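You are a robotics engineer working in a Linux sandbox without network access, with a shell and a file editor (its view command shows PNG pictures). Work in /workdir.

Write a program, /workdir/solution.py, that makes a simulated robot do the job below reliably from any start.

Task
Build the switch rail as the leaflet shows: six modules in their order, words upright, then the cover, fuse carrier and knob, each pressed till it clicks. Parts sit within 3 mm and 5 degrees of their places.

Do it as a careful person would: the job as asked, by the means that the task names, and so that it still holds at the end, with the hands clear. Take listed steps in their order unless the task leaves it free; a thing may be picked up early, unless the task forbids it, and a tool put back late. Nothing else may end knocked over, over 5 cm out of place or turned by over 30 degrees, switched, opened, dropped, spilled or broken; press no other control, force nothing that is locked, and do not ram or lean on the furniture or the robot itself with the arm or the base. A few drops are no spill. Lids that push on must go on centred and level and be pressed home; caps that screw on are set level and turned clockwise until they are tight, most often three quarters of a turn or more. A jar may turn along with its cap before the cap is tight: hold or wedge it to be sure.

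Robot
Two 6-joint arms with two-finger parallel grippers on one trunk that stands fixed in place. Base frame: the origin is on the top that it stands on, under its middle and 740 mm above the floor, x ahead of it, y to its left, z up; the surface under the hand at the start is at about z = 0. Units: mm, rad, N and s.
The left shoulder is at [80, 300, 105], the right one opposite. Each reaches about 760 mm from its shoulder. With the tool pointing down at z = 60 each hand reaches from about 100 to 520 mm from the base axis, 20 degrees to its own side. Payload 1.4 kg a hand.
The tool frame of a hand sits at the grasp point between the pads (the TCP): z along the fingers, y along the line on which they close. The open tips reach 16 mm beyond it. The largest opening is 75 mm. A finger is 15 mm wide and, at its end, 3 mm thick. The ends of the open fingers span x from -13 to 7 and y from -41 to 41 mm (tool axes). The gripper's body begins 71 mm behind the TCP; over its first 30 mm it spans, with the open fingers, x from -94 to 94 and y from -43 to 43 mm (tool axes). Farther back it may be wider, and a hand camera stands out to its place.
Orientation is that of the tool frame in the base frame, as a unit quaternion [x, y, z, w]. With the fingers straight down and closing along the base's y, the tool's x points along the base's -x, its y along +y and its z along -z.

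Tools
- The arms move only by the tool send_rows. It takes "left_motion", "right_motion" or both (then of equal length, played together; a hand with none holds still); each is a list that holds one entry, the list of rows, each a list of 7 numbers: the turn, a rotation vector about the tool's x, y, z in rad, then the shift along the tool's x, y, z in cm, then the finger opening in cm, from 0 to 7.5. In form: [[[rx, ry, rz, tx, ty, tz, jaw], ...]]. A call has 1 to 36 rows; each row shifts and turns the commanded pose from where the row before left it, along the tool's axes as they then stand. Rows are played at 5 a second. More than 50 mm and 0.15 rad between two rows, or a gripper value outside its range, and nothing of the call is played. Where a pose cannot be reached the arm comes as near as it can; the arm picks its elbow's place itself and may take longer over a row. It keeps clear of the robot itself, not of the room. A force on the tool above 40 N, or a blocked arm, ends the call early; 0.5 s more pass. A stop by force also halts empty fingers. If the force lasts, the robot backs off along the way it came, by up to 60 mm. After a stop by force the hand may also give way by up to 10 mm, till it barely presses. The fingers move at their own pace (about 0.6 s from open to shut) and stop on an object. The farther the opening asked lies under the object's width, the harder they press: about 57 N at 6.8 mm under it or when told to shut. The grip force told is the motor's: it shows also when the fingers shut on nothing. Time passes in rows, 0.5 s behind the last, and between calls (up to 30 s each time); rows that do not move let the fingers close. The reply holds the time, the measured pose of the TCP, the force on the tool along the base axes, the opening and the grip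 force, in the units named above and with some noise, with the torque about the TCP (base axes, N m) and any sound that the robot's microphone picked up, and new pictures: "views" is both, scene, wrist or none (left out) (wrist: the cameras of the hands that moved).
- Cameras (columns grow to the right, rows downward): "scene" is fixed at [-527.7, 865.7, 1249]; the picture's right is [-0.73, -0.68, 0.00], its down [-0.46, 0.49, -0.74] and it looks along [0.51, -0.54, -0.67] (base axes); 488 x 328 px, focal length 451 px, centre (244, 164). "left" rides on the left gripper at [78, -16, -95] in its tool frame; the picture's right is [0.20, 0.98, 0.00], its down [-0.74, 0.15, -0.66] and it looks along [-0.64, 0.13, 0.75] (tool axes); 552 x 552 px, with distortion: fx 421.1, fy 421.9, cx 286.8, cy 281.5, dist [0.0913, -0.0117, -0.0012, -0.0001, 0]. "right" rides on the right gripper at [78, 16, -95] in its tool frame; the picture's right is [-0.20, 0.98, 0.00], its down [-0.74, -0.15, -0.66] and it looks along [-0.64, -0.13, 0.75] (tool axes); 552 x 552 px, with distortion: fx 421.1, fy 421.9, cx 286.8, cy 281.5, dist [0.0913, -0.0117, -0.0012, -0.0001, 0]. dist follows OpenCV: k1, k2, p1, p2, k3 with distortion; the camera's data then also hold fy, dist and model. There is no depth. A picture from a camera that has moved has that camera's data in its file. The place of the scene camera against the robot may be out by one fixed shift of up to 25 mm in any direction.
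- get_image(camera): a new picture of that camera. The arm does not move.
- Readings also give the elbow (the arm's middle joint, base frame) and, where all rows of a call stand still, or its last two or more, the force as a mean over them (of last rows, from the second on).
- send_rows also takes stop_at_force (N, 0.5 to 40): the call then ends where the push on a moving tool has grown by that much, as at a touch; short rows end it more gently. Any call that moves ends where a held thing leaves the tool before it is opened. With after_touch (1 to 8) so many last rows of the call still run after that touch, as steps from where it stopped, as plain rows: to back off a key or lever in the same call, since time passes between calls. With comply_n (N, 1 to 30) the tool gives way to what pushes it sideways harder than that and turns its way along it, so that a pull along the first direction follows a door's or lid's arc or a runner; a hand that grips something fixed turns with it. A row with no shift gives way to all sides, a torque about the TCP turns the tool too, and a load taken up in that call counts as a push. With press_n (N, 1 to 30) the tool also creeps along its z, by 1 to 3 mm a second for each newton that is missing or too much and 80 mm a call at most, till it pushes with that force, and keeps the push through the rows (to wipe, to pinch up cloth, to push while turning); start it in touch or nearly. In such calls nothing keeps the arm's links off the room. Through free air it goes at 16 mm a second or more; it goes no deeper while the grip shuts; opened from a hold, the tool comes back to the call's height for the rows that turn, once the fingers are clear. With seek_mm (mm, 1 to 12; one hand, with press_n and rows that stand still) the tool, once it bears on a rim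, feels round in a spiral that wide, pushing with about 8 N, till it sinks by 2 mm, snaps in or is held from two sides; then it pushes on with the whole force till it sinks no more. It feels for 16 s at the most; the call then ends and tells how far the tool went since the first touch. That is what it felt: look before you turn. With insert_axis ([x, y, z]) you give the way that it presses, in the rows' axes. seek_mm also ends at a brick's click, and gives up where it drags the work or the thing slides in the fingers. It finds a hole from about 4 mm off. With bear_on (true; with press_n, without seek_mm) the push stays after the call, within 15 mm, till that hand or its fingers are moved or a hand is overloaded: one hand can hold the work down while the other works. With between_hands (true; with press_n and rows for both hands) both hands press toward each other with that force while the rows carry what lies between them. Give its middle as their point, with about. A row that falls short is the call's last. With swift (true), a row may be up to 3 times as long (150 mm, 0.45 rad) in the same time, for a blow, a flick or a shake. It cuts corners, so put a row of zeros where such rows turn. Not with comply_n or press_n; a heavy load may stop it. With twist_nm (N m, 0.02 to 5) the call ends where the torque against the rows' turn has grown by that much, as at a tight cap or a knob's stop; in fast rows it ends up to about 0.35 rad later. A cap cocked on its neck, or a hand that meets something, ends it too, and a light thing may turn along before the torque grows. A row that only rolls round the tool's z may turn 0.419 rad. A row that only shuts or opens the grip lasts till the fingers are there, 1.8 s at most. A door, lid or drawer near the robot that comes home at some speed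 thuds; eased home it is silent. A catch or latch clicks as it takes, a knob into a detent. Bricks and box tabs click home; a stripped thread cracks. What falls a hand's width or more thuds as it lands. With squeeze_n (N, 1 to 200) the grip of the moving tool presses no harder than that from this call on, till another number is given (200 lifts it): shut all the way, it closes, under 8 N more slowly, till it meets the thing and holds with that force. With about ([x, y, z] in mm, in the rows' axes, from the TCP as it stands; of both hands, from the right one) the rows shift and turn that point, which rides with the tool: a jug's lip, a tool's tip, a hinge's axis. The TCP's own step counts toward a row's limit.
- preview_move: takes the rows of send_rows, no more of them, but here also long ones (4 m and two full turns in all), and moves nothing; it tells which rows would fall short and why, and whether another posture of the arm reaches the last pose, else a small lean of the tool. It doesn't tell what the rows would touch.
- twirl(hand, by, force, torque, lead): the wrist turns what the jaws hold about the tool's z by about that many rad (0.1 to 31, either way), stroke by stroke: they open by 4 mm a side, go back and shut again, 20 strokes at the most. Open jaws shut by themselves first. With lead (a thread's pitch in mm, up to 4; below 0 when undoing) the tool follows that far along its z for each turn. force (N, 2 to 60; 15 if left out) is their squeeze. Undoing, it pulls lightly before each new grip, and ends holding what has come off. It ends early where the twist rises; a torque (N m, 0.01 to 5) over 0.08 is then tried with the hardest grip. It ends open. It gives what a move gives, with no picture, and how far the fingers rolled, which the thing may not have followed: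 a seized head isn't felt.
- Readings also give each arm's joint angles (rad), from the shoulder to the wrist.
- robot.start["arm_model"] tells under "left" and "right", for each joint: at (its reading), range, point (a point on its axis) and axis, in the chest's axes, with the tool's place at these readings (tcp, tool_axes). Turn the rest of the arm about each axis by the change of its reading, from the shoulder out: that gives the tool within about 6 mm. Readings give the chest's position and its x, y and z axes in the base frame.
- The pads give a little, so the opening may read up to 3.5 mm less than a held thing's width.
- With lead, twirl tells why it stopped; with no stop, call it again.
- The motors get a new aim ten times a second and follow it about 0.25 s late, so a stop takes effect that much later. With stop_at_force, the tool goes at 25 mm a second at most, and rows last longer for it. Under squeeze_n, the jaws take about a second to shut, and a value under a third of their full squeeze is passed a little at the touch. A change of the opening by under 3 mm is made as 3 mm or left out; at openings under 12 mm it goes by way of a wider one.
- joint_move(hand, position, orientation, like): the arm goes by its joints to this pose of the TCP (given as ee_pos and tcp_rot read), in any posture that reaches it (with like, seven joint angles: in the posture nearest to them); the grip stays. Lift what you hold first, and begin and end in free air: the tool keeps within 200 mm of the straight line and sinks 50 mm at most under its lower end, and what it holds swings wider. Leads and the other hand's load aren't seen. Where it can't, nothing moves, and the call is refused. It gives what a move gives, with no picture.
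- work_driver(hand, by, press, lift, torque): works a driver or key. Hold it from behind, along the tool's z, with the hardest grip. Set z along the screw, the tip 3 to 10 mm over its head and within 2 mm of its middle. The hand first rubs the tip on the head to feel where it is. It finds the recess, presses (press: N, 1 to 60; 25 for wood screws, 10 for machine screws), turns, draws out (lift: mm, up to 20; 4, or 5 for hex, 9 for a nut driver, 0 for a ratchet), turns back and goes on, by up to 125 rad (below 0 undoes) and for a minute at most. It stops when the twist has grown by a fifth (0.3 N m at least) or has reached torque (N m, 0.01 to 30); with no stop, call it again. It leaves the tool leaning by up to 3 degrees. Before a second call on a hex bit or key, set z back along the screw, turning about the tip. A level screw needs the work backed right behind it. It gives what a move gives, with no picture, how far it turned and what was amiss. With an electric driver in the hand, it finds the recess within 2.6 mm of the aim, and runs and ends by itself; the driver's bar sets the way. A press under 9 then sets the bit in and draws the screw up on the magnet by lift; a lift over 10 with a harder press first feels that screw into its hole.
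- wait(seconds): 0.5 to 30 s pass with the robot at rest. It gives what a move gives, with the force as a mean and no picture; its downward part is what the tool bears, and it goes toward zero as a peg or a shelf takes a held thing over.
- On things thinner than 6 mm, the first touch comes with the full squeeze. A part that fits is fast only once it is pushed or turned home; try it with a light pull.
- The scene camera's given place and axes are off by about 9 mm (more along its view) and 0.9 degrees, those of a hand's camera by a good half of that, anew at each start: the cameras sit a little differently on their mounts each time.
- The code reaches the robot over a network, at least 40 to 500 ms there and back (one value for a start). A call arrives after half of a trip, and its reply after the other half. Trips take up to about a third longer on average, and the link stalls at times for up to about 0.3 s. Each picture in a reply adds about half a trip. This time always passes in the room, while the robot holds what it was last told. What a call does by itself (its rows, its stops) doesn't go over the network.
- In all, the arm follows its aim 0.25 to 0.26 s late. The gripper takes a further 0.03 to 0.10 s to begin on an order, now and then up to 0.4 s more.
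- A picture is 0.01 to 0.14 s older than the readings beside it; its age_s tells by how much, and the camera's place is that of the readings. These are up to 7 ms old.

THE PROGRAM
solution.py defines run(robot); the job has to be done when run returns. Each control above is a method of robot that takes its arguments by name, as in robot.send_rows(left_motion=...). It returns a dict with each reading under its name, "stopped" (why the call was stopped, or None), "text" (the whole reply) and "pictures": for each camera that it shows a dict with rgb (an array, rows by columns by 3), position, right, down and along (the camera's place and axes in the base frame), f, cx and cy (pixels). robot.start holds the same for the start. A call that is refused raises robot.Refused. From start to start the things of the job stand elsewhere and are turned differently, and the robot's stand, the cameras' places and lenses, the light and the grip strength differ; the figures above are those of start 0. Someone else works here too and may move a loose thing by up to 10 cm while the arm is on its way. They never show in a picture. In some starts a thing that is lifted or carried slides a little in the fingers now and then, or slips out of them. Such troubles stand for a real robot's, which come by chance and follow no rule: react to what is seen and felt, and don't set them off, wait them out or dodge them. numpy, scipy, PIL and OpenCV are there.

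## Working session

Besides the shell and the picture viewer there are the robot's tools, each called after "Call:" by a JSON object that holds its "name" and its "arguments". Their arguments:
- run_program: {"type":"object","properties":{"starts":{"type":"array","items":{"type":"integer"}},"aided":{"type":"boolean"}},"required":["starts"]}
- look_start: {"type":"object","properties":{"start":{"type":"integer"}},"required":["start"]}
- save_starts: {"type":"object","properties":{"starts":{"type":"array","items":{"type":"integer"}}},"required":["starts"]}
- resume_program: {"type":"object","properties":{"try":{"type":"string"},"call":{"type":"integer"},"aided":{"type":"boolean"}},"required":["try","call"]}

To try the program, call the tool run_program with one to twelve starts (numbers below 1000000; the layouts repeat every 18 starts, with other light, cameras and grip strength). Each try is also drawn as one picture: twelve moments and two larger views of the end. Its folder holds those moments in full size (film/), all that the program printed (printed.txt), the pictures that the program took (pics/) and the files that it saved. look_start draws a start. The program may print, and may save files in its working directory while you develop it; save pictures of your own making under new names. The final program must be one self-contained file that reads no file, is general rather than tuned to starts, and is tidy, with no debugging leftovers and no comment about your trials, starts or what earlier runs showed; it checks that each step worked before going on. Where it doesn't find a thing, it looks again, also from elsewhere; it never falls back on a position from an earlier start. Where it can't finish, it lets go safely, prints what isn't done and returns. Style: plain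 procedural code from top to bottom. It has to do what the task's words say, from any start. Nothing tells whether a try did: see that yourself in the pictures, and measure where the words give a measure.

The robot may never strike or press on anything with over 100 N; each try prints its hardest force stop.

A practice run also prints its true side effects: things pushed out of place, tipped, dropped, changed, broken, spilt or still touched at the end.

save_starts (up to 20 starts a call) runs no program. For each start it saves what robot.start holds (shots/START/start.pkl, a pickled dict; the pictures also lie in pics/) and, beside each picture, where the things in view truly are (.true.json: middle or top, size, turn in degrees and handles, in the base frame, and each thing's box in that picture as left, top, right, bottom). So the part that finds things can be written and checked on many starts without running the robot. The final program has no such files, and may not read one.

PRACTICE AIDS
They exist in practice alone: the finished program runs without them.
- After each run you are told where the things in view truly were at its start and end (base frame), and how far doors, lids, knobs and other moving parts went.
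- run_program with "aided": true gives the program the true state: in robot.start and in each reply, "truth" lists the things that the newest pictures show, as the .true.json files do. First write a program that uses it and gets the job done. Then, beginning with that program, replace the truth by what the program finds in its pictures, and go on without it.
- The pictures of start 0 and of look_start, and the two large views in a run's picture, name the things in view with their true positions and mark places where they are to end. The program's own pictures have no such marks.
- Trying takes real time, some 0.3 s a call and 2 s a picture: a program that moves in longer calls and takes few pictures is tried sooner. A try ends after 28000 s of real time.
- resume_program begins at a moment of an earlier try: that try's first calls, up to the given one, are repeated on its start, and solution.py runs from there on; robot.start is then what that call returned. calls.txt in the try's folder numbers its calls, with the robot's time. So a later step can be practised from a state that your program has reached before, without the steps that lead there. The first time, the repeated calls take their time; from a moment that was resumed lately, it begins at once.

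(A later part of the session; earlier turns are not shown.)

```bash
cd /workdir/dev && cat src/1_shapes.py src/2_arms.py
```

```text
"""Builds the appliance switch rail: six modules, the cover, the fuse carrier and the knob.

The hand cameras are calibrated on the fingers and the arms on the rail. Every part is found by
fitting its shape to the pictures, regrasped on the mat until it can be taken from above the right
way round, steered into its seat by sight and pressed till it clicks. Units: mm, rad and N.
"""
import cv2
import numpy as np
from scipy.optimize import minimize
from scipy.sparse.csgraph import dijkstra
from scipy.spatial import cKDTree
from scipy.spatial.transform import Rotation

DEG = np.pi / 180
HANDS = ("left", "right")
OTHER = {"left": "right", "right": "left"}
DOWN = np.diag([-1.0, 1.0, -1.0])
TIP = 16


class Setback(Exception):
    """A step did not work out; the caller looks again and plans anew."""


class Lost(Setback):
    """A part is not where it was thought to be."""


class Unseen(Setback):
    """A part does not show anywhere on the mat."""


# ---------------------------------------------------------------- poses

def spin(axis, angle):
    """Rotation matrices about the x (0), y (1) or z (2) axis."""
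    angle = np.asarray(angle, float)
    i, j = (axis + 1) % 3, (axis + 2) % 3
    R = np.zeros(angle.shape + (3, 3))
    R[..., axis, axis] = 1
    R[..., i, i] = R[..., j, j] = np.cos(angle)
    R[..., j, i], R[..., i, j] = np.sin(angle), -np.sin(angle)
    return R


def turn(vector):
    return Rotation.from_rotvec(vector).as_matrix()


def rotvec(R):
    return Rotation.from_matrix(R).as_rotvec()


def frame(R=np.eye(3), p=(0, 0, 0)):
    R, p = np.asarray(R), np.asarray(p)
    M = np.zeros(np.broadcast_shapes(R.shape[:-2], p.shape[:-1]) + (4, 4))
    M[..., :3, :3], M[..., :3, 3], M[..., 3, 3] = R, p, 1
    return M


def shift(x=0, y=0, z=0):
    return frame(p=(x, y, z))


def inv(M):
    return np.linalg.inv(M)


def apply(M, points):
    """The points (n, 3) as moved by one pose or by each of many."""
    points = np.asarray(points, float)
    if points.ndim == 1:
        return M[..., :3, :3] @ points + M[..., :3, 3]
    return points @ np.swapaxes(M[..., :3, :3], -1, -2) + M[..., None, :3, 3]


def nudge(M, step, pivot):
    """M shifted by step[:3] and turned by step[3:] about the pivot."""
    R = turn(step[3:])
    return frame(R, pivot - R @ pivot + step[:3]) @ M


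def offset(A, B, at=(0, 0, 0)):
    """The shift (of their own point `at`) and the turn that take pose A to pose B."""
    return np.r_[apply(B, at) - apply(A, at), rotvec(B[:3, :3] @ A[:3, :3].T)]


def size(vector):
    return float(np.linalg.norm(vector))


# ---------------------------------------------------------------- shapes

(MAT, BLACK, WHITE, GREY, RED, BLUE, GREEN, YELLOW, WOOD, CARD, ORANGE, SLATE, PAPER, METAL,
 LIT_BLACK, LIT_WHITE, LIT_GREY, DIM_WHITE, DIM_GREY, MIRROR) = range(20)

# Mean and spread of log brightness, greenness and warmth, each against the mat's.
PAINTS = np.array([
    [[-0.15, 0.000, 0.00], [0.45, 0.022, 0.045]],
    [[-1.10, -0.100, -0.01], [0.45, 0.050, 0.075]],
    [[0.25, -0.107, 0.035], [0.40, 0.026, 0.055]],
    [[-0.15, -0.112, -0.02], [0.35, 0.026, 0.055]],
    [[-0.60, -0.480, 0.95], [0.45, 0.140, 0.300]],
    [[-0.45, -0.170, -0.80], [0.45, 0.060, 0.260]],
    [[-0.40, 0.450, -0.18], [0.45, 0.170, 0.130]],
    [[-0.35, 0.390, 1.40], [0.45, 0.140, 0.330]],
    [[-0.20, -0.047, 0.50], [0.45, 0.030, 0.100]],
    [[-0.25, -0.110, 0.68], [0.45, 0.040, 0.170]],
    [[-0.20, -0.200, 1.35], [0.45, 0.090, 0.300]],
    [[-0.30, -0.120, -0.04], [0.35, 0.026, 0.055]],
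    [[0.15, -0.105, 0.08], [0.40, 0.028, 0.070]],
    [[0.10, -0.112, 0.00], [0.85, 0.030, 0.060]],
    [[-0.70, -0.115, 0.00], [0.30, 0.035, 0.055]],
    [[0.42, -0.108, 0.03], [0.33, 0.026, 0.055]],
    [[0.05, -0.115, -0.03], [0.28, 0.026, 0.055]],
    [[-0.15, -0.085, 0.045], [0.35, 0.028, 0.055]],
    [[-0.55, -0.085, -0.02], [0.33, 0.030, 0.055]],
    [[-0.30, -0.035, -0.01], [0.65, 0.055, 0.065]]], np.float32)

# What each paint looks like on upright faces and on faces that look up.
SHADES = np.tile(np.arange(len(PAINTS)), (2, 1))
SHADES[:, [BLACK, WHITE, GREY]] = [[BLACK, DIM_WHITE, DIM_GREY], [LIT_BLACK, LIT_WHITE, LIT_GREY]]


def solid(low, high, paint, side=None):
    """The convex piece between two matching flat outlines."""
    low, high = np.array(low, float), np.array(high, float)
    corners = np.vstack([low, high])
    cap = np.cross(low[1] - low[0], low[2] - low[1])
    normals = np.vstack([np.cross(np.roll(low, -1, 0) - low, high - low), cap, cap])
    anchors = np.vstack([low, high[0], low[0]])
    outward = np.sign(((anchors - corners.mean(0)) * normals).sum(1))
    normals *= (outward / np.linalg.norm(normals, axis=1))[:, None]
    return dict(corners=corners, normals=normals, offsets=(normals * anchors).sum(1),
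                starts=np.vstack([low, high, low]),
                ends=np.vstack([np.roll(low, -1, 0), np.roll(high, -1, 0), high]),
                paints=np.array([paint if side is None else side] * len(low) + [paint] * 2))


def box(sx, sy, z0, z1, paint, side=None, x=0, y=0, taper=0):
    signs = np.array([[-1, -1, 0], [1, -1, 0], [1, 1, 0], [-1, 1, 0]])
    outline = signs * [sx / 2, sy / 2, 0]
    return solid(outline - taper * signs + [x, y, z0], outline + [x, y, z1], paint, side)


def drum(d0, d1, z0, z1, paint, side=None, sides=20):
    ring = spin(2, np.arange(sides) * 2 * np.pi / sides)[:, :, 0] / 2
    return solid(ring * d0 + [0, 0, z0], ring * d1 + [0, 0, z1], paint, side)


def pierced(sx, sy, hx, hy, places, z0, z1, paint, side=None):
    """A slab with a row of hx by hy holes."""
    bounds = np.r_[-sx / 2, np.add.outer(places, [-hx / 2, hx / 2]).ravel(), sx / 2].reshape(-1, 2)
    return ([box(sx, (sy - hy) / 2, z0, z1, paint, side, y=s * (sy + hy) / 4) for s in (-1, 1)]
            + [box(b - a, hy, z0, z1, paint, side, x=(a + b) / 2) for a, b in bounds])


def moved(pieces, M):
    out = []
    for piece in pieces:
        normals = piece["normals"] @ M[:3, :3].T
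        out.append(dict(piece, normals=normals, offsets=piece["offsets"] + normals @ M[:3, 3],
                        **{key: apply(M, piece[key]) for key in ("corners", "starts", "ends")}))
    return out


def corners_of(pieces):
    return np.vstack([piece["corners"] for piece in pieces])


def middle_of(pieces):
    corners = corners_of(pieces)
    return (corners.min(0) + corners.max(0)) / 2


def module(paint, *top):
    """A module: x across it, y towards the top of its word, z up from its foot."""
    return [box(21.8, 39.8, 0, 1.9, BLACK, taper=1.8), box(21.8, 39.8, 1.9, 21.7, BLACK),
            box(27.9, 45.9, 21.7, 24, paint), *top]


def bezel(paint):
    return [box(24.1, 32.1, 24, 31.4, paint), box(21, 29, 31.4, 33.1, paint, taper=-1.55)]


def fingers(opening):
    """Both fingers in the tool frame, from their sections (z, x from, x to, inside, outside)."""
    sections = [(14, -5, 6, 0, 2.75), (-1.5, -19.2, 5.9, 0.15, 5.65), (-12.8, -29.6, 5.9, 0.9, 7.65),
                (-52.2, -65, 5.9, 3.3, 24.5), (-69.5, -94, 5.9, 3.3, 25)]
    out = []
    for s in (-1, 1):
        rings = [[[x, s * (opening / 2 + y), z] for x, y in ((a, i), (b, i), (b, o), (a, o))]
                 for z, a, b, i, o in sections]
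        out += [solid(low, high, BLACK) for low, high in zip(rings, rings[1:])]
    return out


BAYS = (np.arange(6) - 2.5) * 31
RAIL_TOP = 42
ROCKERS = {"red oven module": RED, "blue fridge module": BLUE,
           "green washer module": GREEN, "yellow hood module": YELLOW}
FUSE, DIMMER = "white fuse module", "grey dimmer module"
COVER, CARRIER, KNOB = "cover", "fuse carrier", "knob"
MODULES = [FUSE, *ROCKERS, DIMMER]
PARTS = [*MODULES, COVER, CARRIER, KNOB]

SHAPES = {
    FUSE: module(WHITE, *pierced(24, 32, 10.6, 25, [0], 24, 32.5, WHITE)),
    **{name: module(WHITE, *bezel(WHITE), box(18.6, 25.4, 33.1, 38.3, paint))
       for name, paint in ROCKERS.items()},
    DIMMER: module(GREY, *bezel(GREY), drum(5.9, 5.9, 33.1, 45.5, METAL, MIRROR, 12)),
    COVER: pierced(218, 58, 26, 33.8, BAYS, 0, 8, METAL, MIRROR),
    CARRIER: [box(9.8, 24.1, 0, 1.3, BLACK, taper=1.3), box(9.8, 24.1, 1.3, 7.8, BLACK),
              box(15.9, 27, 7.8, 18, BLACK), box(13.7, 24.8, 18, 19, BLACK, taper=-1.1)],
    KNOB: [drum(27.4, 27.2, 0, 16.8, METAL, MIRROR), drum(27.2, 24.9, 16.8, 18, METAL, MIRROR)],
    "rail": [*pierced(211.7, 51.9, 22.5, 40.5, BAYS, 12, RAIL_TOP, SLATE, BLACK),
             box(207, 47, 12, RAIL_TOP - 23, BLACK), box(283, 80, 0.5, 12, WOOD),
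             *[box(10.8, 47.8, RAIL_TOP, RAIL_TOP + 2, SLATE, BLACK, x=x) for x in (-99.7, 99.7)],
             *[box(119.7, 12.6, 12, 22, WOOD, y=y) for y in (-32.7, 32.7)],
             *moved([drum(15, 20, 0, 22, ORANGE, sides=10)], frame(spin(1, 90 * DEG), (-128, 0, 27.5)))],
    "carton": [box(130, 360, 0, 60, CARD)],
    "leaflet": [solid([[-210, 0, 0], [210, 0, 0], [210, 195, 0], [-210, 195, 0]],
                      [[-210, 130, 265], [210, 130, 265], [210, 135, 265], [-210, 135, 265]], PAPER)],
}

# Where each part belongs in the rail's frame, whose x runs from the orange gland to the far end.
SEATS = {**{name: shift(x, 0, RAIL_TOP - 22) for name, x in zip(MODULES, BAYS)},
         COVER: shift(0, 0, RAIL_TOP + 2), CARRIER: shift(BAYS[0], 0, RAIL_TOP + 3),
         KNOB: shift(BAYS[5], 0, RAIL_TOP + 11)}


def rests_of(name):
    """The poses in which a part can lie on the mat, upright first."""
    if name in MODULES:
        tilts = [(1, 0), (1, -82.3), (1, 82.3), (0, 82.3), (0, -82.3), (1, 133 if name == DIMMER else 180)]
    elif name == CARRIER:
        tilts = [(1, 0), (1, 90), (1, -90), (1, 70.5), (1, -70.5), (0, 90), (0, -90), (1, 180)]
    else:
        tilts = [(1, 0), (1, 180)] + [(1, 90)] * (name == KNOB)
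    out = []
    for axis, angle in tilts:
        M = frame(spin(axis, angle * DEG))
        x, y, _ = apply(M, middle_of(SHAPES[name]))
        out.append(shift(-x, -y, -apply(M, corners_of(SHAPES[name]))[:, 2].min()) @ M)
    return np.array(out)


RESTS = {name: rests_of(name) for name in PARTS}
MIDDLES = {name: middle_of(pieces) for name, pieces in SHAPES.items()}


def at_rest(name, pose):
    """The nearest pose in which the part lies on the mat."""
    rest = min(RESTS[name], key=lambda rest: size(rest[2, :3] - pose[2, :3]))
    R = pose[:3, :3] @ rest[:3, :3].T
    return frame(spin(2, np.arctan2(R[1, 0] - R[0, 1], R[0, 0] + R[1, 1])), apply(pose, MIDDLES[name]) * [1, 1, 0]) @ rest


# ---------------------------------------------------------------- arms

HOME = np.array([0, 0, np.pi / 2, np.pi / 2, np.pi / 2, 0])
PARKED = np.array([-0.8, -0.2, 1.85, 1.25, np.pi / 2, 0])
JOINT_AXES = (2, 1, 1, 1, 0, 2)


def read_pose(reply, hand):
    return frame(Rotation.from_quat(reply[hand + "_tcp_rot"]).as_matrix(), reply[hand + "_ee_pos"])


def given_camera(picture):
    axes = np.c_[picture["right"], picture["down"], picture["along"]]
    return frame(Rotation.from_matrix(axes).as_matrix(), picture["position"])


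def read_arm(start, hand):
    """The arm's geometry at the HOME angles, with room for its calibration."""
    model, joints = start["arm_model"][hand], [0, 1, 3, 4, 5, 6]
    chest = np.array(start["chest position"])
    points, axes = np.array(model["point"])[joints] + chest, np.array(model["axis"])[joints]
    M = np.eye(4)
    for i, angle in enumerate(HOME - np.array(model["at"])[joints]):
        step = nudge(np.eye(4), np.r_[0, 0, 0, axes[i] * angle], points[i])
        points[i], axes[i], M = apply(M, points[i]), M[:3, :3] @ axes[i], M @ step
    mount = inv(read_pose(start, hand)) @ given_camera(start["pictures"][hand])
    return dict(points=points, signs=np.round(axes.sum(1)), limits=np.array(model["range"])[joints],
                tool=frame(DOWN, apply(M, np.array(model["tcp"]) + chest)), given_mount=mount,
                mount=mount, errors=np.zeros(15), jaw=75.0, mat=None, view=None, load=None)


def chain(arm, q):
    """The tool's pose and each joint's point and axis at the joint angles q."""
    M, points, axes = frame(p=np.zeros(q.shape[:-1] + (3,))), [], []
    for i, (point, axis, sign) in enumerate(zip(arm["points"], JOINT_AXES, arm["signs"])):
        points.append(apply(M, point))
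        axes.append(M[..., :3, axis] * sign)
        R = spin(axis, sign * (q[..., i] - HOME[i]))
        M = M @ frame(R, point - R @ point)
    return M @ arm["tool"], np.stack(points, -2), np.stack(axes, -2)


def solve(arm, G):
    """The joint angles for tool poses G, and how far from full stretch the arm is."""
    p = arm["points"]
    wrist = np.array([p[5, 0], p[0, 1], p[4, 2]])
    R = G[..., :3, :3] @ DOWN
    W = G[..., :3, 3] + R @ (wrist - arm["tool"][:3, 3]) - [p[0, 0], p[0, 1], 0]
    yaw = np.arctan2(W[..., 1], W[..., 0])
    R = spin(2, -yaw) @ R
    pitch, roll = np.arctan2(R[..., 0, 2], R[..., 2, 2]), np.arctan2(R[..., 1, 0], R[..., 1, 1])
    lean = -np.arcsin(np.clip(R[..., 1, 2], -1, 1))
    base, upper, fore, hand = (v[2] + 1j * v[0] for v in (p[1], p[2] - p[1], p[3] - p[2], wrist - p[3]))
    span = W[..., 2] + 1j * (np.hypot(W[..., 0], W[..., 1]) + p[0, 0]) - base - hand * np.exp(1j * pitch)
    bend = (abs(span) ** 2 - abs(upper) ** 2 - abs(fore) ** 2) / (2 * abs(upper) * abs(fore))
    elbow = np.arccos(np.clip(bend, -1, 1)) - np.angle(fore / upper)
    shoulder = np.angle(span / (upper + fore * np.exp(1j * elbow)))
    angles = np.stack([yaw, shoulder, elbow, pitch - shoulder - elbow, lean, roll], -1)
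    return HOME + arm["signs"] * angles, 2 * (1 - abs(bend))


def trim_of(arm):
    """The errors are six of the joints, a shift and a turn of the tool, and a shift of the whole arm."""
    return frame(turn(arm["errors"][9:12]), arm["errors"][6:9])


def true_tool(arm, q):
    """Where the tool really is when the motors read q."""
    return shift(*arm["errors"][12:]) @ chain(arm, q + arm["errors"][:6])[0] @ trim_of(arm)


def reach(arm, G):
    """The motor angles that really put the tool at G, and their margin to the arm's limits."""
    q, slack = solve(arm, shift(*-arm["errors"][12:]) @ G @ inv(trim_of(arm)))
    q = q - arm["errors"][:6]
    return q, np.minimum(slack, np.minimum(q - arm["limits"][:, 0], arm["limits"][:, 1] - q).min(-1))


def angles_now(job, hand):
    return solve(job["arms"][hand], read_pose(job["reply"], hand))[0]


def tool_now(job, hand):
    return true_tool(job["arms"][hand], angles_now(job, hand))


def width_now(job, hand):
    return job["reply"][hand + "_grip_width"]


# ---------------------------------------------------------------- clearance

def hand_balls(opening):
    """Balls (x, y, z, radius) that cover the gripper, its camera and the wrist."""
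    balls = []
    for z in (TIP, 11, 6, 0, -6, -12, -22, -32, -42, -52, -62):
        back = np.interp(-z, [-TIP, 13, 52, 70], [-6, -30, -65, -94])
        thick = np.interp(-z, [-TIP, 13, 52], [3, 7.7, 24.5])
        balls += [(x, s * (opening / 2 + y), z, 0.07 * (TIP - z)) for s in (-1, 1)
                  for x in (6, (6 + back) / 2, back) for y in ([thick] if z < 0 else [0, thick])]
    balls += [(x, y, -84, 22) for x in (-80, -50, -20, 8) for y in (-52, -18, 18, 52)]
    balls += [(86, y, -109, 26) for y in (-16, 16)]
    return np.array(balls + [(45, 0, -118, 24), (-55, 0, -125, 50), (-44, 0, -195, 85)])


def block(M, pieces):
    """The box round some pieces, as (pose, half sizes, rounding)."""
    corners = corners_of(pieces)
    return M @ frame(p=middle_of(pieces)), np.ptp(corners, axis=0) / 2, 0


def rod(a, b, radius):
    a, b = np.array(a, float), np.array(b, float)
    R = Rotation.align_vectors([b - a], [[0, 0, 1]])[0].as_matrix()
    return frame(R, (a + b) / 2), np.array([0, 0, size(b - a) / 2]), radius


def trunk_blocks(job):
    """The robot's mast, and the posts and feet of its arms."""
    blocks = [rod((0, 0, -50), (0, 0, 400), 54)]
    for arm in job["arms"].values():
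        x, y, _ = arm["points"][0]
        blocks += [rod((x, y, -50), (x + 20, y, 115), 50), (shift(x, y), np.array([40, 102, 8]), 0)]
    return blocks


def fixed_blocks(job):
    """The trunk, the rail with what it holds, the cartons and the leaflet."""
    blocks = trunk_blocks(job)
    if job["rail"] is not None:
        rail = SHAPES["rail"]
        groups = [rail[:9], rail[10:11], rail[13:15], rail[15:]]
        blocks += [block(job["rail"], pieces) for pieces in groups]
        blocks += [block(job["rail"] @ SEATS[name], SHAPES[name]) for name in job["seated"]]
    for kind, M in job["furniture"]:
        if kind == "leaflet":
            slope = frame(spin(0, -np.arctan2(130, 265)))
            blocks.append((M @ slope @ shift(0, 60, 130), np.array([213, 60, 170]), 0))
        else:
            blocks.append(block(M, SHAPES[kind]))
    return blocks


def part_blocks(job, but=None):
    return [block(M, SHAPES[name]) for name, M in job["loose"].items() if name != but]


def all_blocks(job, but=None):
    return fixed_blocks(job) + part_blocks(job, but)


def arm_blocks(job, hand, q=None):
    """An arm as an obstacle to the other one, as it stands or at the motor angles q."""
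    tool, joints, _ = chain(job["arms"][hand], angles_now(job, hand) if q is None else q)
    return [rod(joints[1], joints[2], 50), rod(joints[2], joints[3], 50), rod(joints[3], joints[5], 70),
            (tool @ shift(0, 0, -60), np.array([105, 65, 75]), 0)]


def gaps(points, blocks):
    """The distance of each point from the nearest block, up to 150 mm."""
    flat = points.reshape(-1, 3).astype(np.float32)
    out = np.full(len(flat), 150, np.float32)
    for M, half, rounding in blocks:
        local = np.abs((flat - M[:3, 3].astype(np.float32)) @ M[:3, :3].astype(np.float32))
        x, y, z = (local[:, i] - np.float32(half[i]) for i in range(3))
        outside = np.sqrt(np.maximum(x, 0) ** 2 + np.maximum(y, 0) ** 2 + np.maximum(z, 0) ** 2)
        out = np.minimum(out, outside + np.minimum(np.maximum(np.maximum(x, y), z), 0) - rounding)
    return out.reshape(points.shape[:-1])


def clearance(G, balls, blocks):
    """For each tool pose, the smallest gap between the balls and the blocks or, the tips apart, the mat."""
    points = apply(G, balls[:, :3])
    above = np.where(balls[:, 3] < 1.5, 150, points[..., 2])
    return (np.minimum(gaps(points, blocks), above) - balls[:, 3]).min(-1)


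def own_gap(arm, q, G):
    """The gap between the gripper and its own upper arm."""
    joints = chain(arm, q)[1]
    a, d = joints[..., 1:2, :], joints[..., 2:3, :] - joints[..., 1:2, :]
    points = apply(G, [(86, 0, -109), (0, 55, -84), (0, -55, -84), (-80, 55, -84), (-80, -55, -84)]) - a
    along = np.clip((points * d).sum(-1, keepdims=True) / (d * d).sum(-1, keepdims=True), 0, 1)
    return np.minimum(np.linalg.norm(points - along * d, axis=-1).min(-1) - 80, 100 * (2.85 - q[..., 2]))


# ---------------------------------------------------------------- moves

def send(job, hand, rows, **options):
    """Plays rows, keeps the readings and notes clicks."""
    for first in range(0, len(rows), 36):
        part = [[float(v) for v in row] for row in rows[first:first + 36]]
        job["reply"] = job["robot"].send_rows(**{hand + "_motion": [part]}, **options)
        job["clicks"] += any(word in job["reply"].get("heard", "") for word in ("snap", "click"))
        if job["reply"].get("heard") or job["reply"]["stopped"]: print("    t%.0f" % job["reply"]["t"], job["reply"].get("heard"), (job["reply"]["stopped"] or "")[:110], job["reply"][hand + "_wrist_force"])  #DBG
        if "short" in job["reply"]["text"]: print("    SHORT", [l[:170] for l in job["reply"]["text"].split("\n") if "short" in l], angles_now(job, hand))  #DBG
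        if job["reply"]["stopped"]:
            break
    return job["reply"]


def still(job, hand, count):
    return [[0, 0, 0, 0, 0, 0, job["arms"][hand]["jaw"] / 10]] * count


def rows_through(job, hand, path, pace):
    """Rows from where the motors stand through the motor angles in path, pace mm at most each."""
    poses = chain(job["arms"][hand], np.array([angles_now(job, hand), *path]))[0]
    rows = []
    for A, B in zip(poses, poses[1:]):
        twist, step = rotvec(A[:3, :3].T @ B[:3, :3]), B[:3, 3] - A[:3, 3]
        count = int(max(size(twist) / 0.14, size(step) / pace)) + 1
        for i in range(count):
            R = A[:3, :3] @ turn(twist * i / count)
            rows.append([*twist / count, *R.T @ step / count / 10, job["arms"][hand]["jaw"] / 10])
    return rows


def glide(job, hand, goal, pace=12, **options):
    """Moves the tool straight to a nearby pose; tells whether it got there without a stop."""
    arm = job["arms"][hand]
    q = np.clip(reach(arm, goal)[0], *arm["limits"].T)
    return not send(job, hand, rows_through(job, hand, [q], pace) + still(job, hand, 1), **options)["stopped"]


def set_jaw(job, hand, opening, **options):
    job["arms"][hand]["jaw"] = float(np.clip(opening, 0, 75))
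    send(job, hand, still(job, hand, 3), **options)
    return width_now(job, hand)


def moving_balls(job, hand):
    """The gripper's balls, with those of the part that it holds."""
    arm = job["arms"][hand]
    balls, load = hand_balls(max(width_now(job, hand), arm["jaw"])), arm["load"]
    if load is not None:
        points = apply(load["pose"], edge_samples(SHAPES[load["name"]], 25)[0])
        balls = np.vstack([balls, np.c_[points, np.full(len(points), 2.0)]])
    return balls


def room_gauge(job, hand, other=None):
    """A function that tells, for motor angles, the gripper's gaps to things, the mat and its own arm."""
    arm = job["arms"][hand]
    blocks = all_blocks(job) + arm_blocks(job, OTHER[hand], other)
    balls = moving_balls(job, hand)

    def room(q):
        G = true_tool(arm, q)
        points = apply(G, balls[:, :3])
        return np.c_[(gaps(points, blocks) - balls[:, 3]).min(1),
                     (points[..., 2] - balls[:, 3]).min(1) - job["floor"], own_gap(arm, q, G)]
    return room


def route(job, hand, goal):
    """Motor angles along a short and clear way to the goal, through raised or random postures."""
    arm, room, weights = job["arms"][hand], room_gauge(job, hand), np.array([1, 1, 1, 0.6, 0.6, 0.4])
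    ends = np.array([angles_now(job, hand), reach(arm, goal)[0]])
    raised = reach(arm, np.array([shift(z=z) @ G for G in (tool_now(job, hand), goal) for z in (20, 45, 80, 130)]))[0]
    drawn = ends[0] + job["dice"].random((200, 1)) * (ends[1] - ends[0]) + job["dice"].normal(0, 0.33, (200, 6))
    vias = np.clip(np.vstack([raised, drawn]), arm["limits"][:, 0] + 0.03, arm["limits"][:, 1] - 0.03)
    vias = vias[(room(vias).min(1) > 12) & (room(vias)[:, 1] < 220) & (reach(arm, true_tool(arm, vias))[1] > 0.02)]
    nodes, at_ends = np.vstack([ends, vias[:70]]), room(ends)

    def leg(i, j):
        count = int(np.abs((nodes[j] - nodes[i]) * weights).max() / 0.03) + 1
        return np.linspace(nodes[i], nodes[j], count + 1)[1:]

    def shortfall(path):
        from_ends = np.abs(path[:, None] - ends).max(2, keepdims=True) * 60 + at_ends - 1
        return max(0, (np.minimum(from_ends.min(1), 12) - room(path)).max())

    costs = np.linalg.norm((nodes[:, None] - nodes) * weights, axis=2) + 0.05
    checked, best = {}, (np.inf, None)
    for _ in range(150):
        onward, way = dijkstra(costs, indices=1, return_predecessors=True)[1], [0]
        while way[-1] != 1:
            way.append(onward[way[-1]])
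        legs = list(zip(way, way[1:]))
        fresh = [pair for pair in legs if pair not in checked]
        for i, j in fresh:
            checked[i, j] = checked[j, i] = shortfall(leg(i, j))
            costs[i, j] = costs[j, i] = costs[i, j] + checked[i, j] / 3
        if max(checked[pair] for pair in legs) < 7:
            best = min(best, (sum(costs[pair] for pair in legs), legs))
        if not fresh:
            break
    if best[1] is None:
        raise Setback("no clear way for the %s hand" % hand)
    return [q for pair in best[1] for q in leg(*pair)[::-2][::-1]]


def travel(job, hand, goal):
    """Moves the tool to the goal round everything that is known to be in the way."""
    rows = rows_through(job, hand, route(job, hand, goal), 40)
    stopped = send(job, hand, rows + still(job, hand, 1))["stopped"]
    miss = offset(tool_now(job, hand), goal)
    if stopped or size(miss[:3]) > 15 or size(miss[3:]) > 0.1:
        raise Setback("the %s hand did not get there (%s)" % (hand, stopped or "it fell short"))


def park(job, hand):
    """Folds an arm away on its own side."""
    if np.abs(angles_now(job, hand) - PARKED).max() > 0.1:
        travel(job, hand, true_tool(job["arms"][hand], PARKED))
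```

```bash
cd /workdir/dev && cat src/3_vision.py; sed -n 1,200p src/4_survey.py
```

```text
# ---------------------------------------------------------------- pictures

def project(K, points):
    return points[..., :2] / points[..., 2:] * [K[0, 0], K[1, 1]] + K[:2, 2]


def rays(K, pixels):
    flat = (pixels - K[:2, 2]) / [K[0, 0], K[1, 1]]
    return np.concatenate([flat, np.ones(flat.shape[:-1] + (1,))], -1)


def sample(image, pixels):
    """The image at any pixel positions (rows, columns, 2); zero outside it."""
    pixels = np.clip(pixels, -1e4, 1e4).astype(np.float32)
    return cv2.remap(image, pixels[..., 0], pixels[..., 1], cv2.INTER_LINEAR)


def disc(radius):
    return cv2.getStructuringElement(cv2.MORPH_ELLIPSE, (2 * int(radius) + 1,) * 2)


def cast(pieces, origins, directions):
    """The depth, paint and normal of what each ray hits first (MAT where it hits nothing)."""
    count = len(directions)
    depth, paint, normal = np.full(count, np.inf), np.zeros(count, int), np.zeros((count, 3))
    origins, directions = np.atleast_2d(origins).T.astype(np.float32), directions.T.astype(np.float32)
    for piece in pieces:
        normals = piece["normals"].astype(np.float32)
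        slope = normals @ directions + np.float32(1e-12)
        t = (piece["offsets"].astype(np.float32)[:, None] - normals @ origins) / slope
        entries = np.where(slope < 0, t, -np.inf)
        entry = entries.max(0)
        hit = np.flatnonzero((entry < np.where(slope > 0, t, np.inf).min(0)) & (entry > 0) & (entry < depth))
        face = entries[:, hit].argmax(0)
        depth[hit], paint[hit], normal[hit] = entry[hit], piece["paints"][face], piece["normals"][face]
    return depth, paint, normal


def silhouette(view, pieces, M, grow=0):
    """The pixels that the pieces cover at the pose M in the camera's frame."""
    mask = np.zeros(view["rgb"].shape[:2], np.uint8)
    for piece in pieces:
        a, b = apply(M, piece["starts"]), apply(M, piece["ends"])
        cut = (a[:, 2] > 5) != (b[:, 2] > 5)
        crossings = a[cut] + (b - a)[cut] * (5 - a[cut, 2:]) / (b - a)[cut, 2:]
        points = np.vstack([a[a[:, 2] > 5], b[b[:, 2] > 5], crossings])
        if len(points) > 2:
            outline = cv2.convexHull(np.round(project(view["K"], points) * 8).astype(np.int32))
            cv2.fillConvexPoly(mask, outline, 1, shift=3)
    return (cv2.dilate(mask, disc(grow)) if grow else mask) > 0


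def paint_scores(arm, rgb, free):
    """How well each pixel (at half size) fits each paint: 0 for the best paint, down to -4."""
    logs = np.log(cv2.pyrDown(rgb.astype(np.float32)) + 8)
    colour = logs @ np.float32([[1 / 3, -0.5, 1], [1 / 3, 1, 0], [1 / 3, -0.5, -1]])
    pixels = colour[free[::2, ::2]]
    mat = pixels[(pixels[:, 1] > 0.06) & (pixels[:, 1] < 0.22) & (abs(pixels[:, 2] - 0.05) < 0.27)]
    if len(mat) > 3000 or arm["mat"] is None:
        arm["mat"] = np.median(mat if len(mat) else pixels, axis=0)
    colour = colour - arm["mat"]
    grain = np.clip(np.exp(-0.9 * (colour[..., :1] + 0.6)), 1, 2.5) ** np.float32([0, 1, 1])
    fits = np.array([-0.5 * (((colour - mean) / spread / grain) ** 2).sum(2) for mean, spread in PAINTS])
    return np.clip(fits - fits[:MIRROR].max(0), -4, 0).astype(np.float16)


def make_view(job, hand, picture):
    """A hand camera's picture, straightened, with what the fitting needs."""
    arm = job["arms"][hand]
    K = np.array([[picture["f"], 0, picture["cx"] - 0.5],
                  [0, picture.get("fy", picture["f"]), picture["cy"] - 0.5], [0, 0, 1]])
    straighten = lambda image: cv2.undistort(image, K, np.array(picture.get("dist", np.zeros(5)), float))
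    rgb = straighten(picture["rgb"])
    inside = cv2.erode(straighten(np.full(rgb.shape[:2], 255, np.uint8)), disc(4), borderValue=0) > 250
    roots = 16 * np.sqrt(cv2.GaussianBlur(rgb.astype(np.float32), (0, 0), 0.6) + 4)
    tones = roots @ np.float32([[1 / 3, -0.75, 0.8], [1 / 3, 1.5, 0], [1 / 3, -0.75, -0.8]])
    tones[..., 1:] = cv2.GaussianBlur(tones[..., 1:], (0, 0), 0.6)
    view = dict(hand=hand, K=K, rgb=rgb, tones=tones, inside=inside, opening=width_now(job, hand),
                q=solve(arm, given_camera(picture) @ inv(arm["given_mount"]))[0])
    gripper = fingers(view["opening"]) + [box(122, 160, -100, -62, BLACK, x=-39)]
    view["free"] = inside & ~silhouette(view, gripper, inv(arm["mount"]), 5)
    view["scores"] = paint_scores(arm, rgb, view["free"])
    return view


def look(job, hand):
    return make_view(job, hand, job["robot"].get_image(camera=hand)["pictures"][hand])


def camera_of(job, view):
    arm = job["arms"][view["hand"]]
    return true_tool(arm, view["q"]) @ arm["mount"]


def paint_gain(view, paint, free):
    """What each pixel gains from being taken for this paint rather than for the background."""
    scores = view["scores"]
    gain = scores[paint].astype(np.float32) - np.maximum(scores[MAT].astype(np.float32), -2)
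    return np.where(free[::2, ::2], gain, 0).astype(np.float32)


# ---------------------------------------------------------------- fitting shapes

def match(view, camera, pieces, poses, free, span, grain):
    """Slides each pose over the picture by up to span mm, in steps of grain mm, keeping its height.

    Returns (gain in square mm, pose) for each, the best first.
    """
    K, seen = view["K"], inv(camera) @ poses
    middles = apply(seen, middle_of(pieces))
    depth = middles[:, 2].mean()
    if depth < 40:
        return []
    stride, steps = grain * K[0, 0] / depth, int(span / grain)
    corners = apply(seen, corners_of(pieces)).reshape(-1, 3)
    pixels = project(K, np.c_[corners[:, :2], np.maximum(corners[:, 2], 20)])
    low = np.maximum(pixels.min(0), -steps * stride)
    counts = ((np.minimum(pixels.max(0), np.array(free.shape[::-1]) + steps * stride) - low) / stride + 2).astype(int)
    if counts.min() < 3:
        return []
    wide = low + stride * np.dstack(np.meshgrid(*[np.arange(-steps, n + steps) for n in counts]))
    beams = rays(K, wide[steps:steps + counts[1], steps:steps + counts[0]]).reshape(-1, 3)
    origins = np.repeat(inv(seen)[:, :3, 3], len(beams), axis=0)
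    _, drawn, normals = cast(pieces, origins, (beams @ seen[:, :3, :3]).reshape(-1, 3))
    upward = (normals * np.repeat(poses[:, 2, :3], len(beams), axis=0)).sum(1) > 0.5
    drawn = SHADES[upward.astype(int), drawn].reshape(-1, *counts[::-1])
    gains = {paint: sample(cv2.GaussianBlur(paint_gain(view, paint, free), (0, 0), stride / 6), wide / 2)
             for paint in np.unique(drawn) if paint != MAT}
    found = []
    for pose, middle, picture in zip(poses, middles, drawn):
        total = np.zeros((2 * steps + 1,) * 2, np.float32)
        for paint, gain in gains.items():
            total += cv2.matchTemplate(gain, (picture == paint).astype(np.float32), cv2.TM_CCORR)
        row, column = np.unravel_index(total.argmax(), total.shape)
        beam = camera[:3, :3] @ rays(K, project(K, middle) + (np.array([column, row]) - steps) * stride)
        old = apply(camera, middle)
        if beam[2] < -0.1:
            new = camera[:3, 3] + beam * (old[2] - camera[2, 3]) / beam[2]
            found.append((total.max() * grain ** 2, frame(p=new - old) @ pose))
    return sorted(found, key=lambda item: -item[0])


def edge_samples(pieces, spacing):
    """Points along all edges of the pieces, and the edges' directions there."""
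    a, b = (np.vstack([piece[key] for piece in pieces]) for key in ("starts", "ends"))
    lengths = np.linalg.norm(b - a, axis=1)
    counts = np.maximum(1, np.round(lengths / spacing)).astype(int)
    edge = np.repeat(np.arange(len(a)), counts)
    share = np.concatenate([(np.arange(n) + 0.5) / n for n in counts])
    return a[edge] + (b - a)[edge] * share[:, None], ((b - a) / lengths[:, None])[edge]


def visible_edges(view, pieces, M, points, directions, free, crowd, screens=()):
    """The edge points that show at the pose M: their numbers, pixels, normals and both paints.

    Creases within crowd pixels of a change of paint are left out, as they would be taken for it.
    """
    K, seen = view["K"], apply(M, points)
    index = np.flatnonzero(seen[:, 2] > 20)
    pixels = project(K, seen[index])
    shown = sample(free.astype(np.float32), pixels[None])[0] > 0.99 if len(index) else np.zeros(0, bool)
    index, pixels = index[shown], pixels[shown]
    along = project(K, seen[index] + 0.1 * directions[index] @ M[:3, :3].T) - pixels
    normals = np.c_[-along[:, 1], along[:, 0]] / (np.linalg.norm(along, axis=1)[:, None] + 1e-12)
    (d1, p1, n1), (d2, p2, n2) = (cast(pieces, inv(M)[:3, 3], rays(K, pixels + s * normals) @ M[:3, :3])
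                                  for s in (-0.1, 0.1))
    near = np.minimum(d1, d2)
    keep = abs(near - seen[index, 2]) < 0.6
    keep &= (p1 != p2) | (np.maximum(d1, d2) > near + 0.8) | ((n1 * n2).sum(1) < 0.8)
    keep &= cast(screens, np.zeros(3), rays(K, pixels))[0] > near - 1
    strong = keep & (p1 != p2)
    if strong.any():
        keep &= strong | (cKDTree(pixels[strong]).query(pixels)[0] > crowd)
    return index[keep], pixels[keep], normals[keep], p1[keep], p2[keep]


def find_edges(view, pixels, normals, before, after, span):
    """How far along its normal each edge lies in the picture, and how clear it is (0 to 1)."""
    steps = np.arange(-span - 1.5, span + 1.6, 0.5)
    line = pixels[:, None] + steps[:, None] * normals[:, None]
    profile = sum(sample(view["tones"], line + k * normals[:, None, ::-1] * [1, -1]) for k in (-1.5, 0, 1.5)) / 3
    slope, steps = profile[:, 3:] - profile[:, :-3], (steps[3:] + steps[:-3]) / 2
    strength = np.linalg.norm(slope, axis=2)
    expected = (PAINTS[after, 0] - PAINTS[before, 0]) / (PAINTS[after, 1] ** 2 + PAINTS[before, 1] ** 2)
    fitting = (slope * (expected * [1, 0.4, 0.8])[:, None]).sum(2) >= 0
    fitting |= (np.maximum(before, after) == MIRROR)[:, None]
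    peak = (strength[:, 1:-1] >= strength[:, 2:]) & (strength[:, 1:-1] > strength[:, :-2]) & fitting[:, 1:-1]
    merit = peak * np.sqrt(strength[:, 1:-1]) * np.exp(-0.5 * (steps[1:-1] / span) ** 2)
    row, best = np.arange(len(pixels)), merit.argmax(1) + 1
    a, b, c = strength[row, best - 1], strength[row, best], strength[row, best + 1]
    clear = np.clip((b - 3) / 8, 0, 1) * (merit.max(1) > 0)
    return np.where(clear > 0, steps[best] + 0.25 * (a - c) / np.minimum(a - 2 * b + c, -1e-6), span), clear


def fit_edges(sights, pose, pivot, slack, spans, spacing):
    """Refines a pose on the edges in some pictures; returns it and the share of edges that agree.

    Each sight is (view, camera, pieces, free pixels, pieces that may hide them). slack is how far
    the pose may be off, in mm and rad along the axes of the frame that it is given in.
    """
    samples = [edge_samples(sight[2], spacing) for sight in sights]
    prior, stiffness = pose, 1 / np.square(slack)
    for span in spans:
        found = []
        for (view, camera, pieces, free, screens), (points, directions) in zip(sights, samples):
            index, pixels, normals, before, after = visible_edges(
                view, pieces, inv(camera) @ pose, points, directions, free, span + 4, moved(screens, inv(camera)))
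            if len(index) < 15:
                continue
            away, clear = find_edges(view, pixels, normals, before, after, span)
            faint = (before == after) | ((np.maximum(before, after) == MIRROR) & (np.minimum(before, after) == MAT))
            found.append((view["K"], camera, points[index], normals, (pixels * normals).sum(1) + away, clear, faint))
        if not found:
            return pose, 0.0
        for _ in range(4):
            centre = apply(pose, pivot)
            H, g, agreeing, counted = np.diag(stiffness), stiffness * offset(pose, prior, pivot), 0, 0
            for K, camera, points, normals, target, clear, faint in found:
                placed = apply(pose, points)
                seen = apply(inv(camera), placed)
                miss = target - (project(K, seen) * normals).sum(1)
                pull = normals * [K[0, 0], K[1, 1]] / seen[:, 2:]
                pull = np.c_[pull, -(pull * seen[:, :2]).sum(1) / seen[:, 2]] @ camera[:3, :3].T
                J = np.c_[pull, np.cross(placed - centre, pull)]
                weight = clear / (1 + (4 * miss / span) ** 2) * 200 / max(len(miss), 100)
                H, g = H + J.T @ (J * weight[:, None]), g + J.T @ (weight * miss)
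                worth = np.where(faint, 0.3, 1)
                agreeing, counted = agreeing + (worth * (abs(miss) < 1.2) * (clear > 0.1)).sum(), counted + worth.sum()
            pose = nudge(pose, np.linalg.solve(H, g), centre)
    return pose, agreeing / counted


def paint_agreement(view, camera, pieces, pose, free):
    """The share of the shape that shows, and how well its paints fit there (0 to 1, the worst counting double)."""
    M = inv(camera) @ pose
    corners = apply(M, corners_of(pieces))
    if corners[:, 2].min() < 10:
        return 0.0, 0.0
    outline = project(view["K"], corners)
    pixels = np.dstack(np.meshgrid(*np.linspace(outline.min(0), outline.max(0), 60).T))
    paints = cast(pieces, inv(M)[:3, 3], rays(view["K"], pixels).reshape(-1, 3) @ M[:3, :3])[1].reshape(60, 60)
    shown = (paints != MAT) & (sample(free.astype(np.float32), pixels) > 0.5)
    if not shown.any():
        return 0.0, 0.0
    fits = [1 + sample(view["scores"][[paint, *SHADES[:, paint]]].astype(np.float32).max(0), pixels / 2)
            [shown & (paints == paint)] / 4 for paint in np.unique(paints[shown])]
    worst = min(fit.mean() for fit in fits if len(fit) > 0.05 * shown.sum())
    return shown.sum() / (paints != MAT).sum(), (np.concatenate(fits).mean() + worst) / 2


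# ---------------------------------------------------------------- calibration

LOOSE = np.array([20, 20, 20, 0.15, 0.15, 0.15])
ON_MAT = np.array([30, 30, 0.6, 0.008, 0.008, 1])
NEAR_MAT = np.array([30, 30, 2.5, 0.012, 0.012, 1])
ERROR_SPREAD = np.r_[np.array([0.8, 1, 1.2, 2.5, 2, 3.5]) * DEG, 0.8, 0.8, 1.2, [0.3 * DEG] * 3, [15] * 3]
UNKNOWNS = {"left": slice(0, 15), "right": slice(15, 30)}
SIGHT_SPREAD = np.r_[0.8, 0.8, 0.8, 0.25 * DEG, 0.25 * DEG, 0.2 * DEG]


def calibrate_camera(job, hand):
    """Finds where the camera really sits from the fingers' outlines at three openings."""
    arm = job["arms"][hand]
    for _ in range(3):
        sights = []
        for opening in (75, 45, 15):
            set_jaw(job, hand, opening)
            view = look(job, hand)
            rack = silhouette(view, [box(122, 160, -100, -52, BLACK, x=-39)], inv(arm["given_mount"]))
            sights.append((view, np.eye(4), fingers(view["opening"])[:3] + fingers(view["opening"])[4:7],
                           view["inside"] & ~rack, ()))
        fits = [fit_edges(sights, shift(z=depth) @ inv(arm["given_mount"]), np.array([78, 0, -95]),
                          np.array([6, 6, 8, 0.006, 0.006, 0.006]), (30, 20, 14, 8, 5, 3, 2), 1.5)
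                for depth in (0, -8, 8)]
        pose, agreement = max(fits, key=lambda fit: fit[1])
        if agreement > 0.5:
            arm["mount"] = inv(pose)
            arm["view"] = look(job, hand)
            return
        glide(job, hand, shift(x=-70) @ tool_now(job, hand))
    raise Setback("the %s camera does not show the fingers clearly" % hand)


def error_effects(arm, q, point):
    """How each of the arm's errors shifts and turns a thing seen at the point."""
    tool, joints, axes = chain(arm, q + arm["errors"][:6])
    R, point, none = tool[:3, :3], point - arm["errors"][12:], np.zeros((3, 3))
    return np.block([[np.cross(axes, point - joints).T, R, np.cross(R.T, point - tool[:3, 3]).T, np.eye(3)],
                     [axes.T, none, R, none]])


def calibrate_arms(job):
    """Fits both arms' errors and the rail's place to all sightings of the rail.

    Whatever its errors, an arm's tool is only a few mm off in the HOME posture.
    """
    arms, top = job["arms"], np.array([0, 0, RAIL_TOP])
    stiffness = np.diag(1 / np.r_[ERROR_SPREAD, ERROR_SPREAD, 1e3, 1e3, 10] ** 2)
    for hand, arm in arms.items():
        J = error_effects(arm, HOME, true_tool(arm, HOME)[:3, 3])[:3] / 3
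        stiffness[UNKNOWNS[hand], UNKNOWNS[hand]] += J.T @ J
    for round_ in range(5):
        H, g = stiffness, -stiffness @ np.r_[arms["left"]["errors"], arms["right"]["errors"], 0, 0, 0]
        for sighting in job["sightings"]:
            hand = sighting["hand"]
            miss = offset(camera_of(job, sighting) @ sighting["rail"], job["rail"], top) / SIGHT_SPREAD
            J = np.zeros((6, 33))
            J[:, UNKNOWNS[hand]] = error_effects(arms[hand], sighting["q"], apply(job["rail"], top))
            J[[0, 1, 5], [30, 31, 32]] = -1
            J /= SIGHT_SPREAD[:, None]
            weight = 1 / (1 + (miss @ miss) / 20) if round_ else 1
            H, g = H + weight * J.T @ J, g + weight * J.T @ miss
        step = np.linalg.solve(H, g)
        for hand, arm in arms.items():
            arm["errors"] = arm["errors"] + step[UNKNOWNS[hand]]
        job["rail"] = nudge(job["rail"], np.r_[step[30:32], 0, 0, 0, step[32]], job["rail"][:3, 3])
    job["doubt"] = np.linalg.inv(H)


def rail_pieces(job):
    return SHAPES["rail"] + [piece for name in job["seated"] for piece in moved(SHAPES[name], SEATS[name])]


def see_rail(job, view, free=None):
    """The rail's pose as this picture shows it, or None."""
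    camera, pieces, top = camera_of(job, view), rail_pieces(job), np.array([0, 0, RAIL_TOP])
    free = view["free"] if free is None else free
    if sum(sighting["hand"] == view["hand"] for sighting in job["sightings"]) >= 4:
        starts, slack, spans = [job["rail"]], np.r_[2, 2, 2, [0.01] * 3], (10, 6, 4, 3, 2)
    else:
        turned = job["rail"] @ frame(spin(2, np.arange(-9, 10, 3) * DEG))
        starts = [pose for _, pose in match(view, camera, pieces, turned, free, 45, 3)[:3]]
        slack, spans = LOOSE, (16, 12, 8, 6, 4, 3, 2)
    fits = [fit_edges([(view, camera, pieces, free, ())], pose, top, slack, spans, 4) for pose in starts]
    pose, agreement = max(fits, key=lambda fit: fit[1], default=(None, 0))
    return pose if agreement > 0.62 else None


def note_rail(job, view):
    """Adds a picture that shows much of the rail to the calibration."""
    camera = camera_of(job, view)
    if paint_agreement(view, camera, SHAPES["rail"][:9], job["rail"], view["free"])[0] < 0.55:
        return False
    pose = see_rail(job, view)
    if pose is not None:
        job["sightings"].append(dict(hand=view["hand"], q=view["q"], rail=inv(camera) @ pose))
        calibrate_arms(job)
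    return pose is not None


def viewpoints(job, hand, target, distances):
    """Safe poses from which the camera sees the target: poses, motor angles and view directions."""
    arm = job["arms"][hand]
    yaw, tilt, roll, distance = (a.ravel() for a in np.meshgrid(
        np.arange(0, 360, 15) * DEG, np.arange(-42, 29, 10) * DEG, np.array([-20, 0, 20]) * DEG, distances))
    R = spin(2, yaw) @ DOWN @ spin(1, -tilt) @ spin(0, roll)
    beams = R @ (arm["mount"][:3, :3] @ [0, -0.25, 0.97])
    G = frame(R, target - beams * distance[:, None] - R @ arm["mount"][:3, 3])
    q, margin = reach(arm, G)
    G, q, beams = G[margin > 0.08], q[margin > 0.08], beams[margin > 0.08]
    safe = room_gauge(job, hand, PARKED)(q).min(1) > 15
    return G[safe], q[safe], beams[safe]


def study_rail(job, hand):
    """Looks at the rail from the postures that tell most about this arm's errors."""
    arm = job["arms"][hand]
    park(job, OTHER[hand])
    tried, views = [], []
    for _ in range(12):
        top = apply(job["rail"], [0, 0, RAIL_TOP])
        G, q, beams = viewpoints(job, hand, top, (210, 260, 310, 360))
        doubt = job["doubt"][UNKNOWNS[hand], UNKNOWNS[hand]]
        effects = [error_effects(arm, angles, top) / SIGHT_SPREAD[:, None] for angles in q]
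        worth = np.array([np.linalg.slogdet(np.eye(6) + J @ doubt @ J.T)[1] for J in effects])
        worth -= 4 * abs(G[:, :3, 0] @ job["rail"][:3, 0]) ** 4 + 20 * np.maximum(0, beams[:, 2] + 0.7)
        for angles in tried:
            worth -= 5 * (np.abs(q - angles).max(1) < 0.35)
        tried.append(q[worth.argmax()])
        try:
            travel(job, hand, G[worth.argmax()])
        except Setback:
            continue
        view = look(job, hand)
        views += [view] * note_rail(job, view)
        if len(views) == 4:
            break
    if sum(sighting["hand"] == hand for sighting in job["sightings"]) < 3:
        raise Setback("the %s camera does not get a clear view of the rail" % hand)
    return views


# ---------------------------------------------------------------- finding things

GRID = (27, 63)
CELLS = np.c_[np.indices(GRID).reshape(2, -1).T * 20 + [40, -620], np.full(np.prod(GRID), 12.0)]


def unexplained(job, view, but=None):
    """The free pixels that belong to nothing known, apart from the part `but`."""
    M, known = inv(camera_of(job, view)), []
    for arm in job["arms"].values():
        x, y, _ = arm["points"][0]
        known += [box(84, 208, 0, 12, BLACK, x=x, y=y), box(110, 90, 0, 170, BLACK, x=x + 10, y=y)]
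    known += [drum(104, 104, 0, 300, BLACK, sides=10)]
    if job["rail"] is not None:
        known += moved(rail_pieces(job), job["rail"])
    for name, pose in [*job["furniture"], *job["loose"].items()]:
        known += moved(SHAPES[name], pose) if name != but else []
    arm = job["arms"][view["hand"]]
    if arm["load"] is not None:
        known += moved(SHAPES[arm["load"]["name"]], true_tool(arm, view["q"]) @ arm["load"]["pose"])
    return view["free"] & ~silhouette(view, known, M, 4)


def find_large(job, views, name, yaws, area=lambda x, y: True):
    """The pose on the mat at which a large flat thing best fits all pictures, and how well it does."""
    grain = 3.0
    xs, ys = np.meshgrid(np.arange(-60, 800, grain), np.arange(-800, 800, grain))
    sights = [(view, inv(camera_of(job, view)), unexplained(job, view, name)) for view in views]
    half = int(np.linalg.norm(corners_of(SHAPES[name])[:, :2], axis=1).max() / grain) + 6
    cells = grain * np.dstack([*np.meshgrid(*[np.arange(-half, half + 1)] * 2), np.full((2 * half + 1,) * 2, 400 / grain)])
    depth, paints, _ = cast(SHAPES[name], cells.reshape(-1, 3), np.tile([0, 0, -1.0], (cells[..., 0].size, 1)))
    heights, paints = (400 - depth).reshape(cells.shape[:2]), paints.reshape(cells.shape[:2])
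    low = (paints != MAT) & (heights < 65)
    rim = (cv2.dilate(low.astype(np.uint8), disc(4)) > 0) & (paints == MAT)
    levels = np.where(low, np.round(np.maximum(heights, 0) / 10) * 10, 0)
    layers = []
    for level, paint in set(zip(levels[low | rim], paints[low | rim])):
        total, count = 0, 0.01
        for view, M, free in sights:
            seen = apply(M, np.dstack([xs, ys, np.full(xs.shape, level)]))
            pixels = project(view["K"], np.dstack([seen[..., :2], np.maximum(seen[..., 2], 1)]))
            shown = sample(free.astype(np.float32), pixels)
            total = total + shown * (1 + sample(view["scores"][paint].astype(np.float32), pixels / 2) / 2)
            count = count + shown
        layers.append(((total / count).astype(np.float32), ((low | rim) & (levels == level) & (paints == paint))))
    best = (-np.inf, None)
    for yaw in yaws:
        rotation, fit = cv2.getRotationMatrix2D((half, half), -yaw / DEG, 1), np.zeros(xs.shape, np.float32)
        for scores, stencil in layers:
            stencil = cv2.warpAffine(stencil.astype(np.float32), rotation, stencil.shape)
            fit += cv2.filter2D(scores, -1, stencil, borderType=cv2.BORDER_CONSTANT)
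        fit = np.where(area(xs, ys), fit / (low | rim).sum(), -np.inf)
        i = np.unravel_index(fit.argmax(), fit.shape)
        if fit[i] > best[0]:
            best = (fit[i], frame(spin(2, yaw), (xs[i], ys[i], 0)))
    return best[1], best[0]
```

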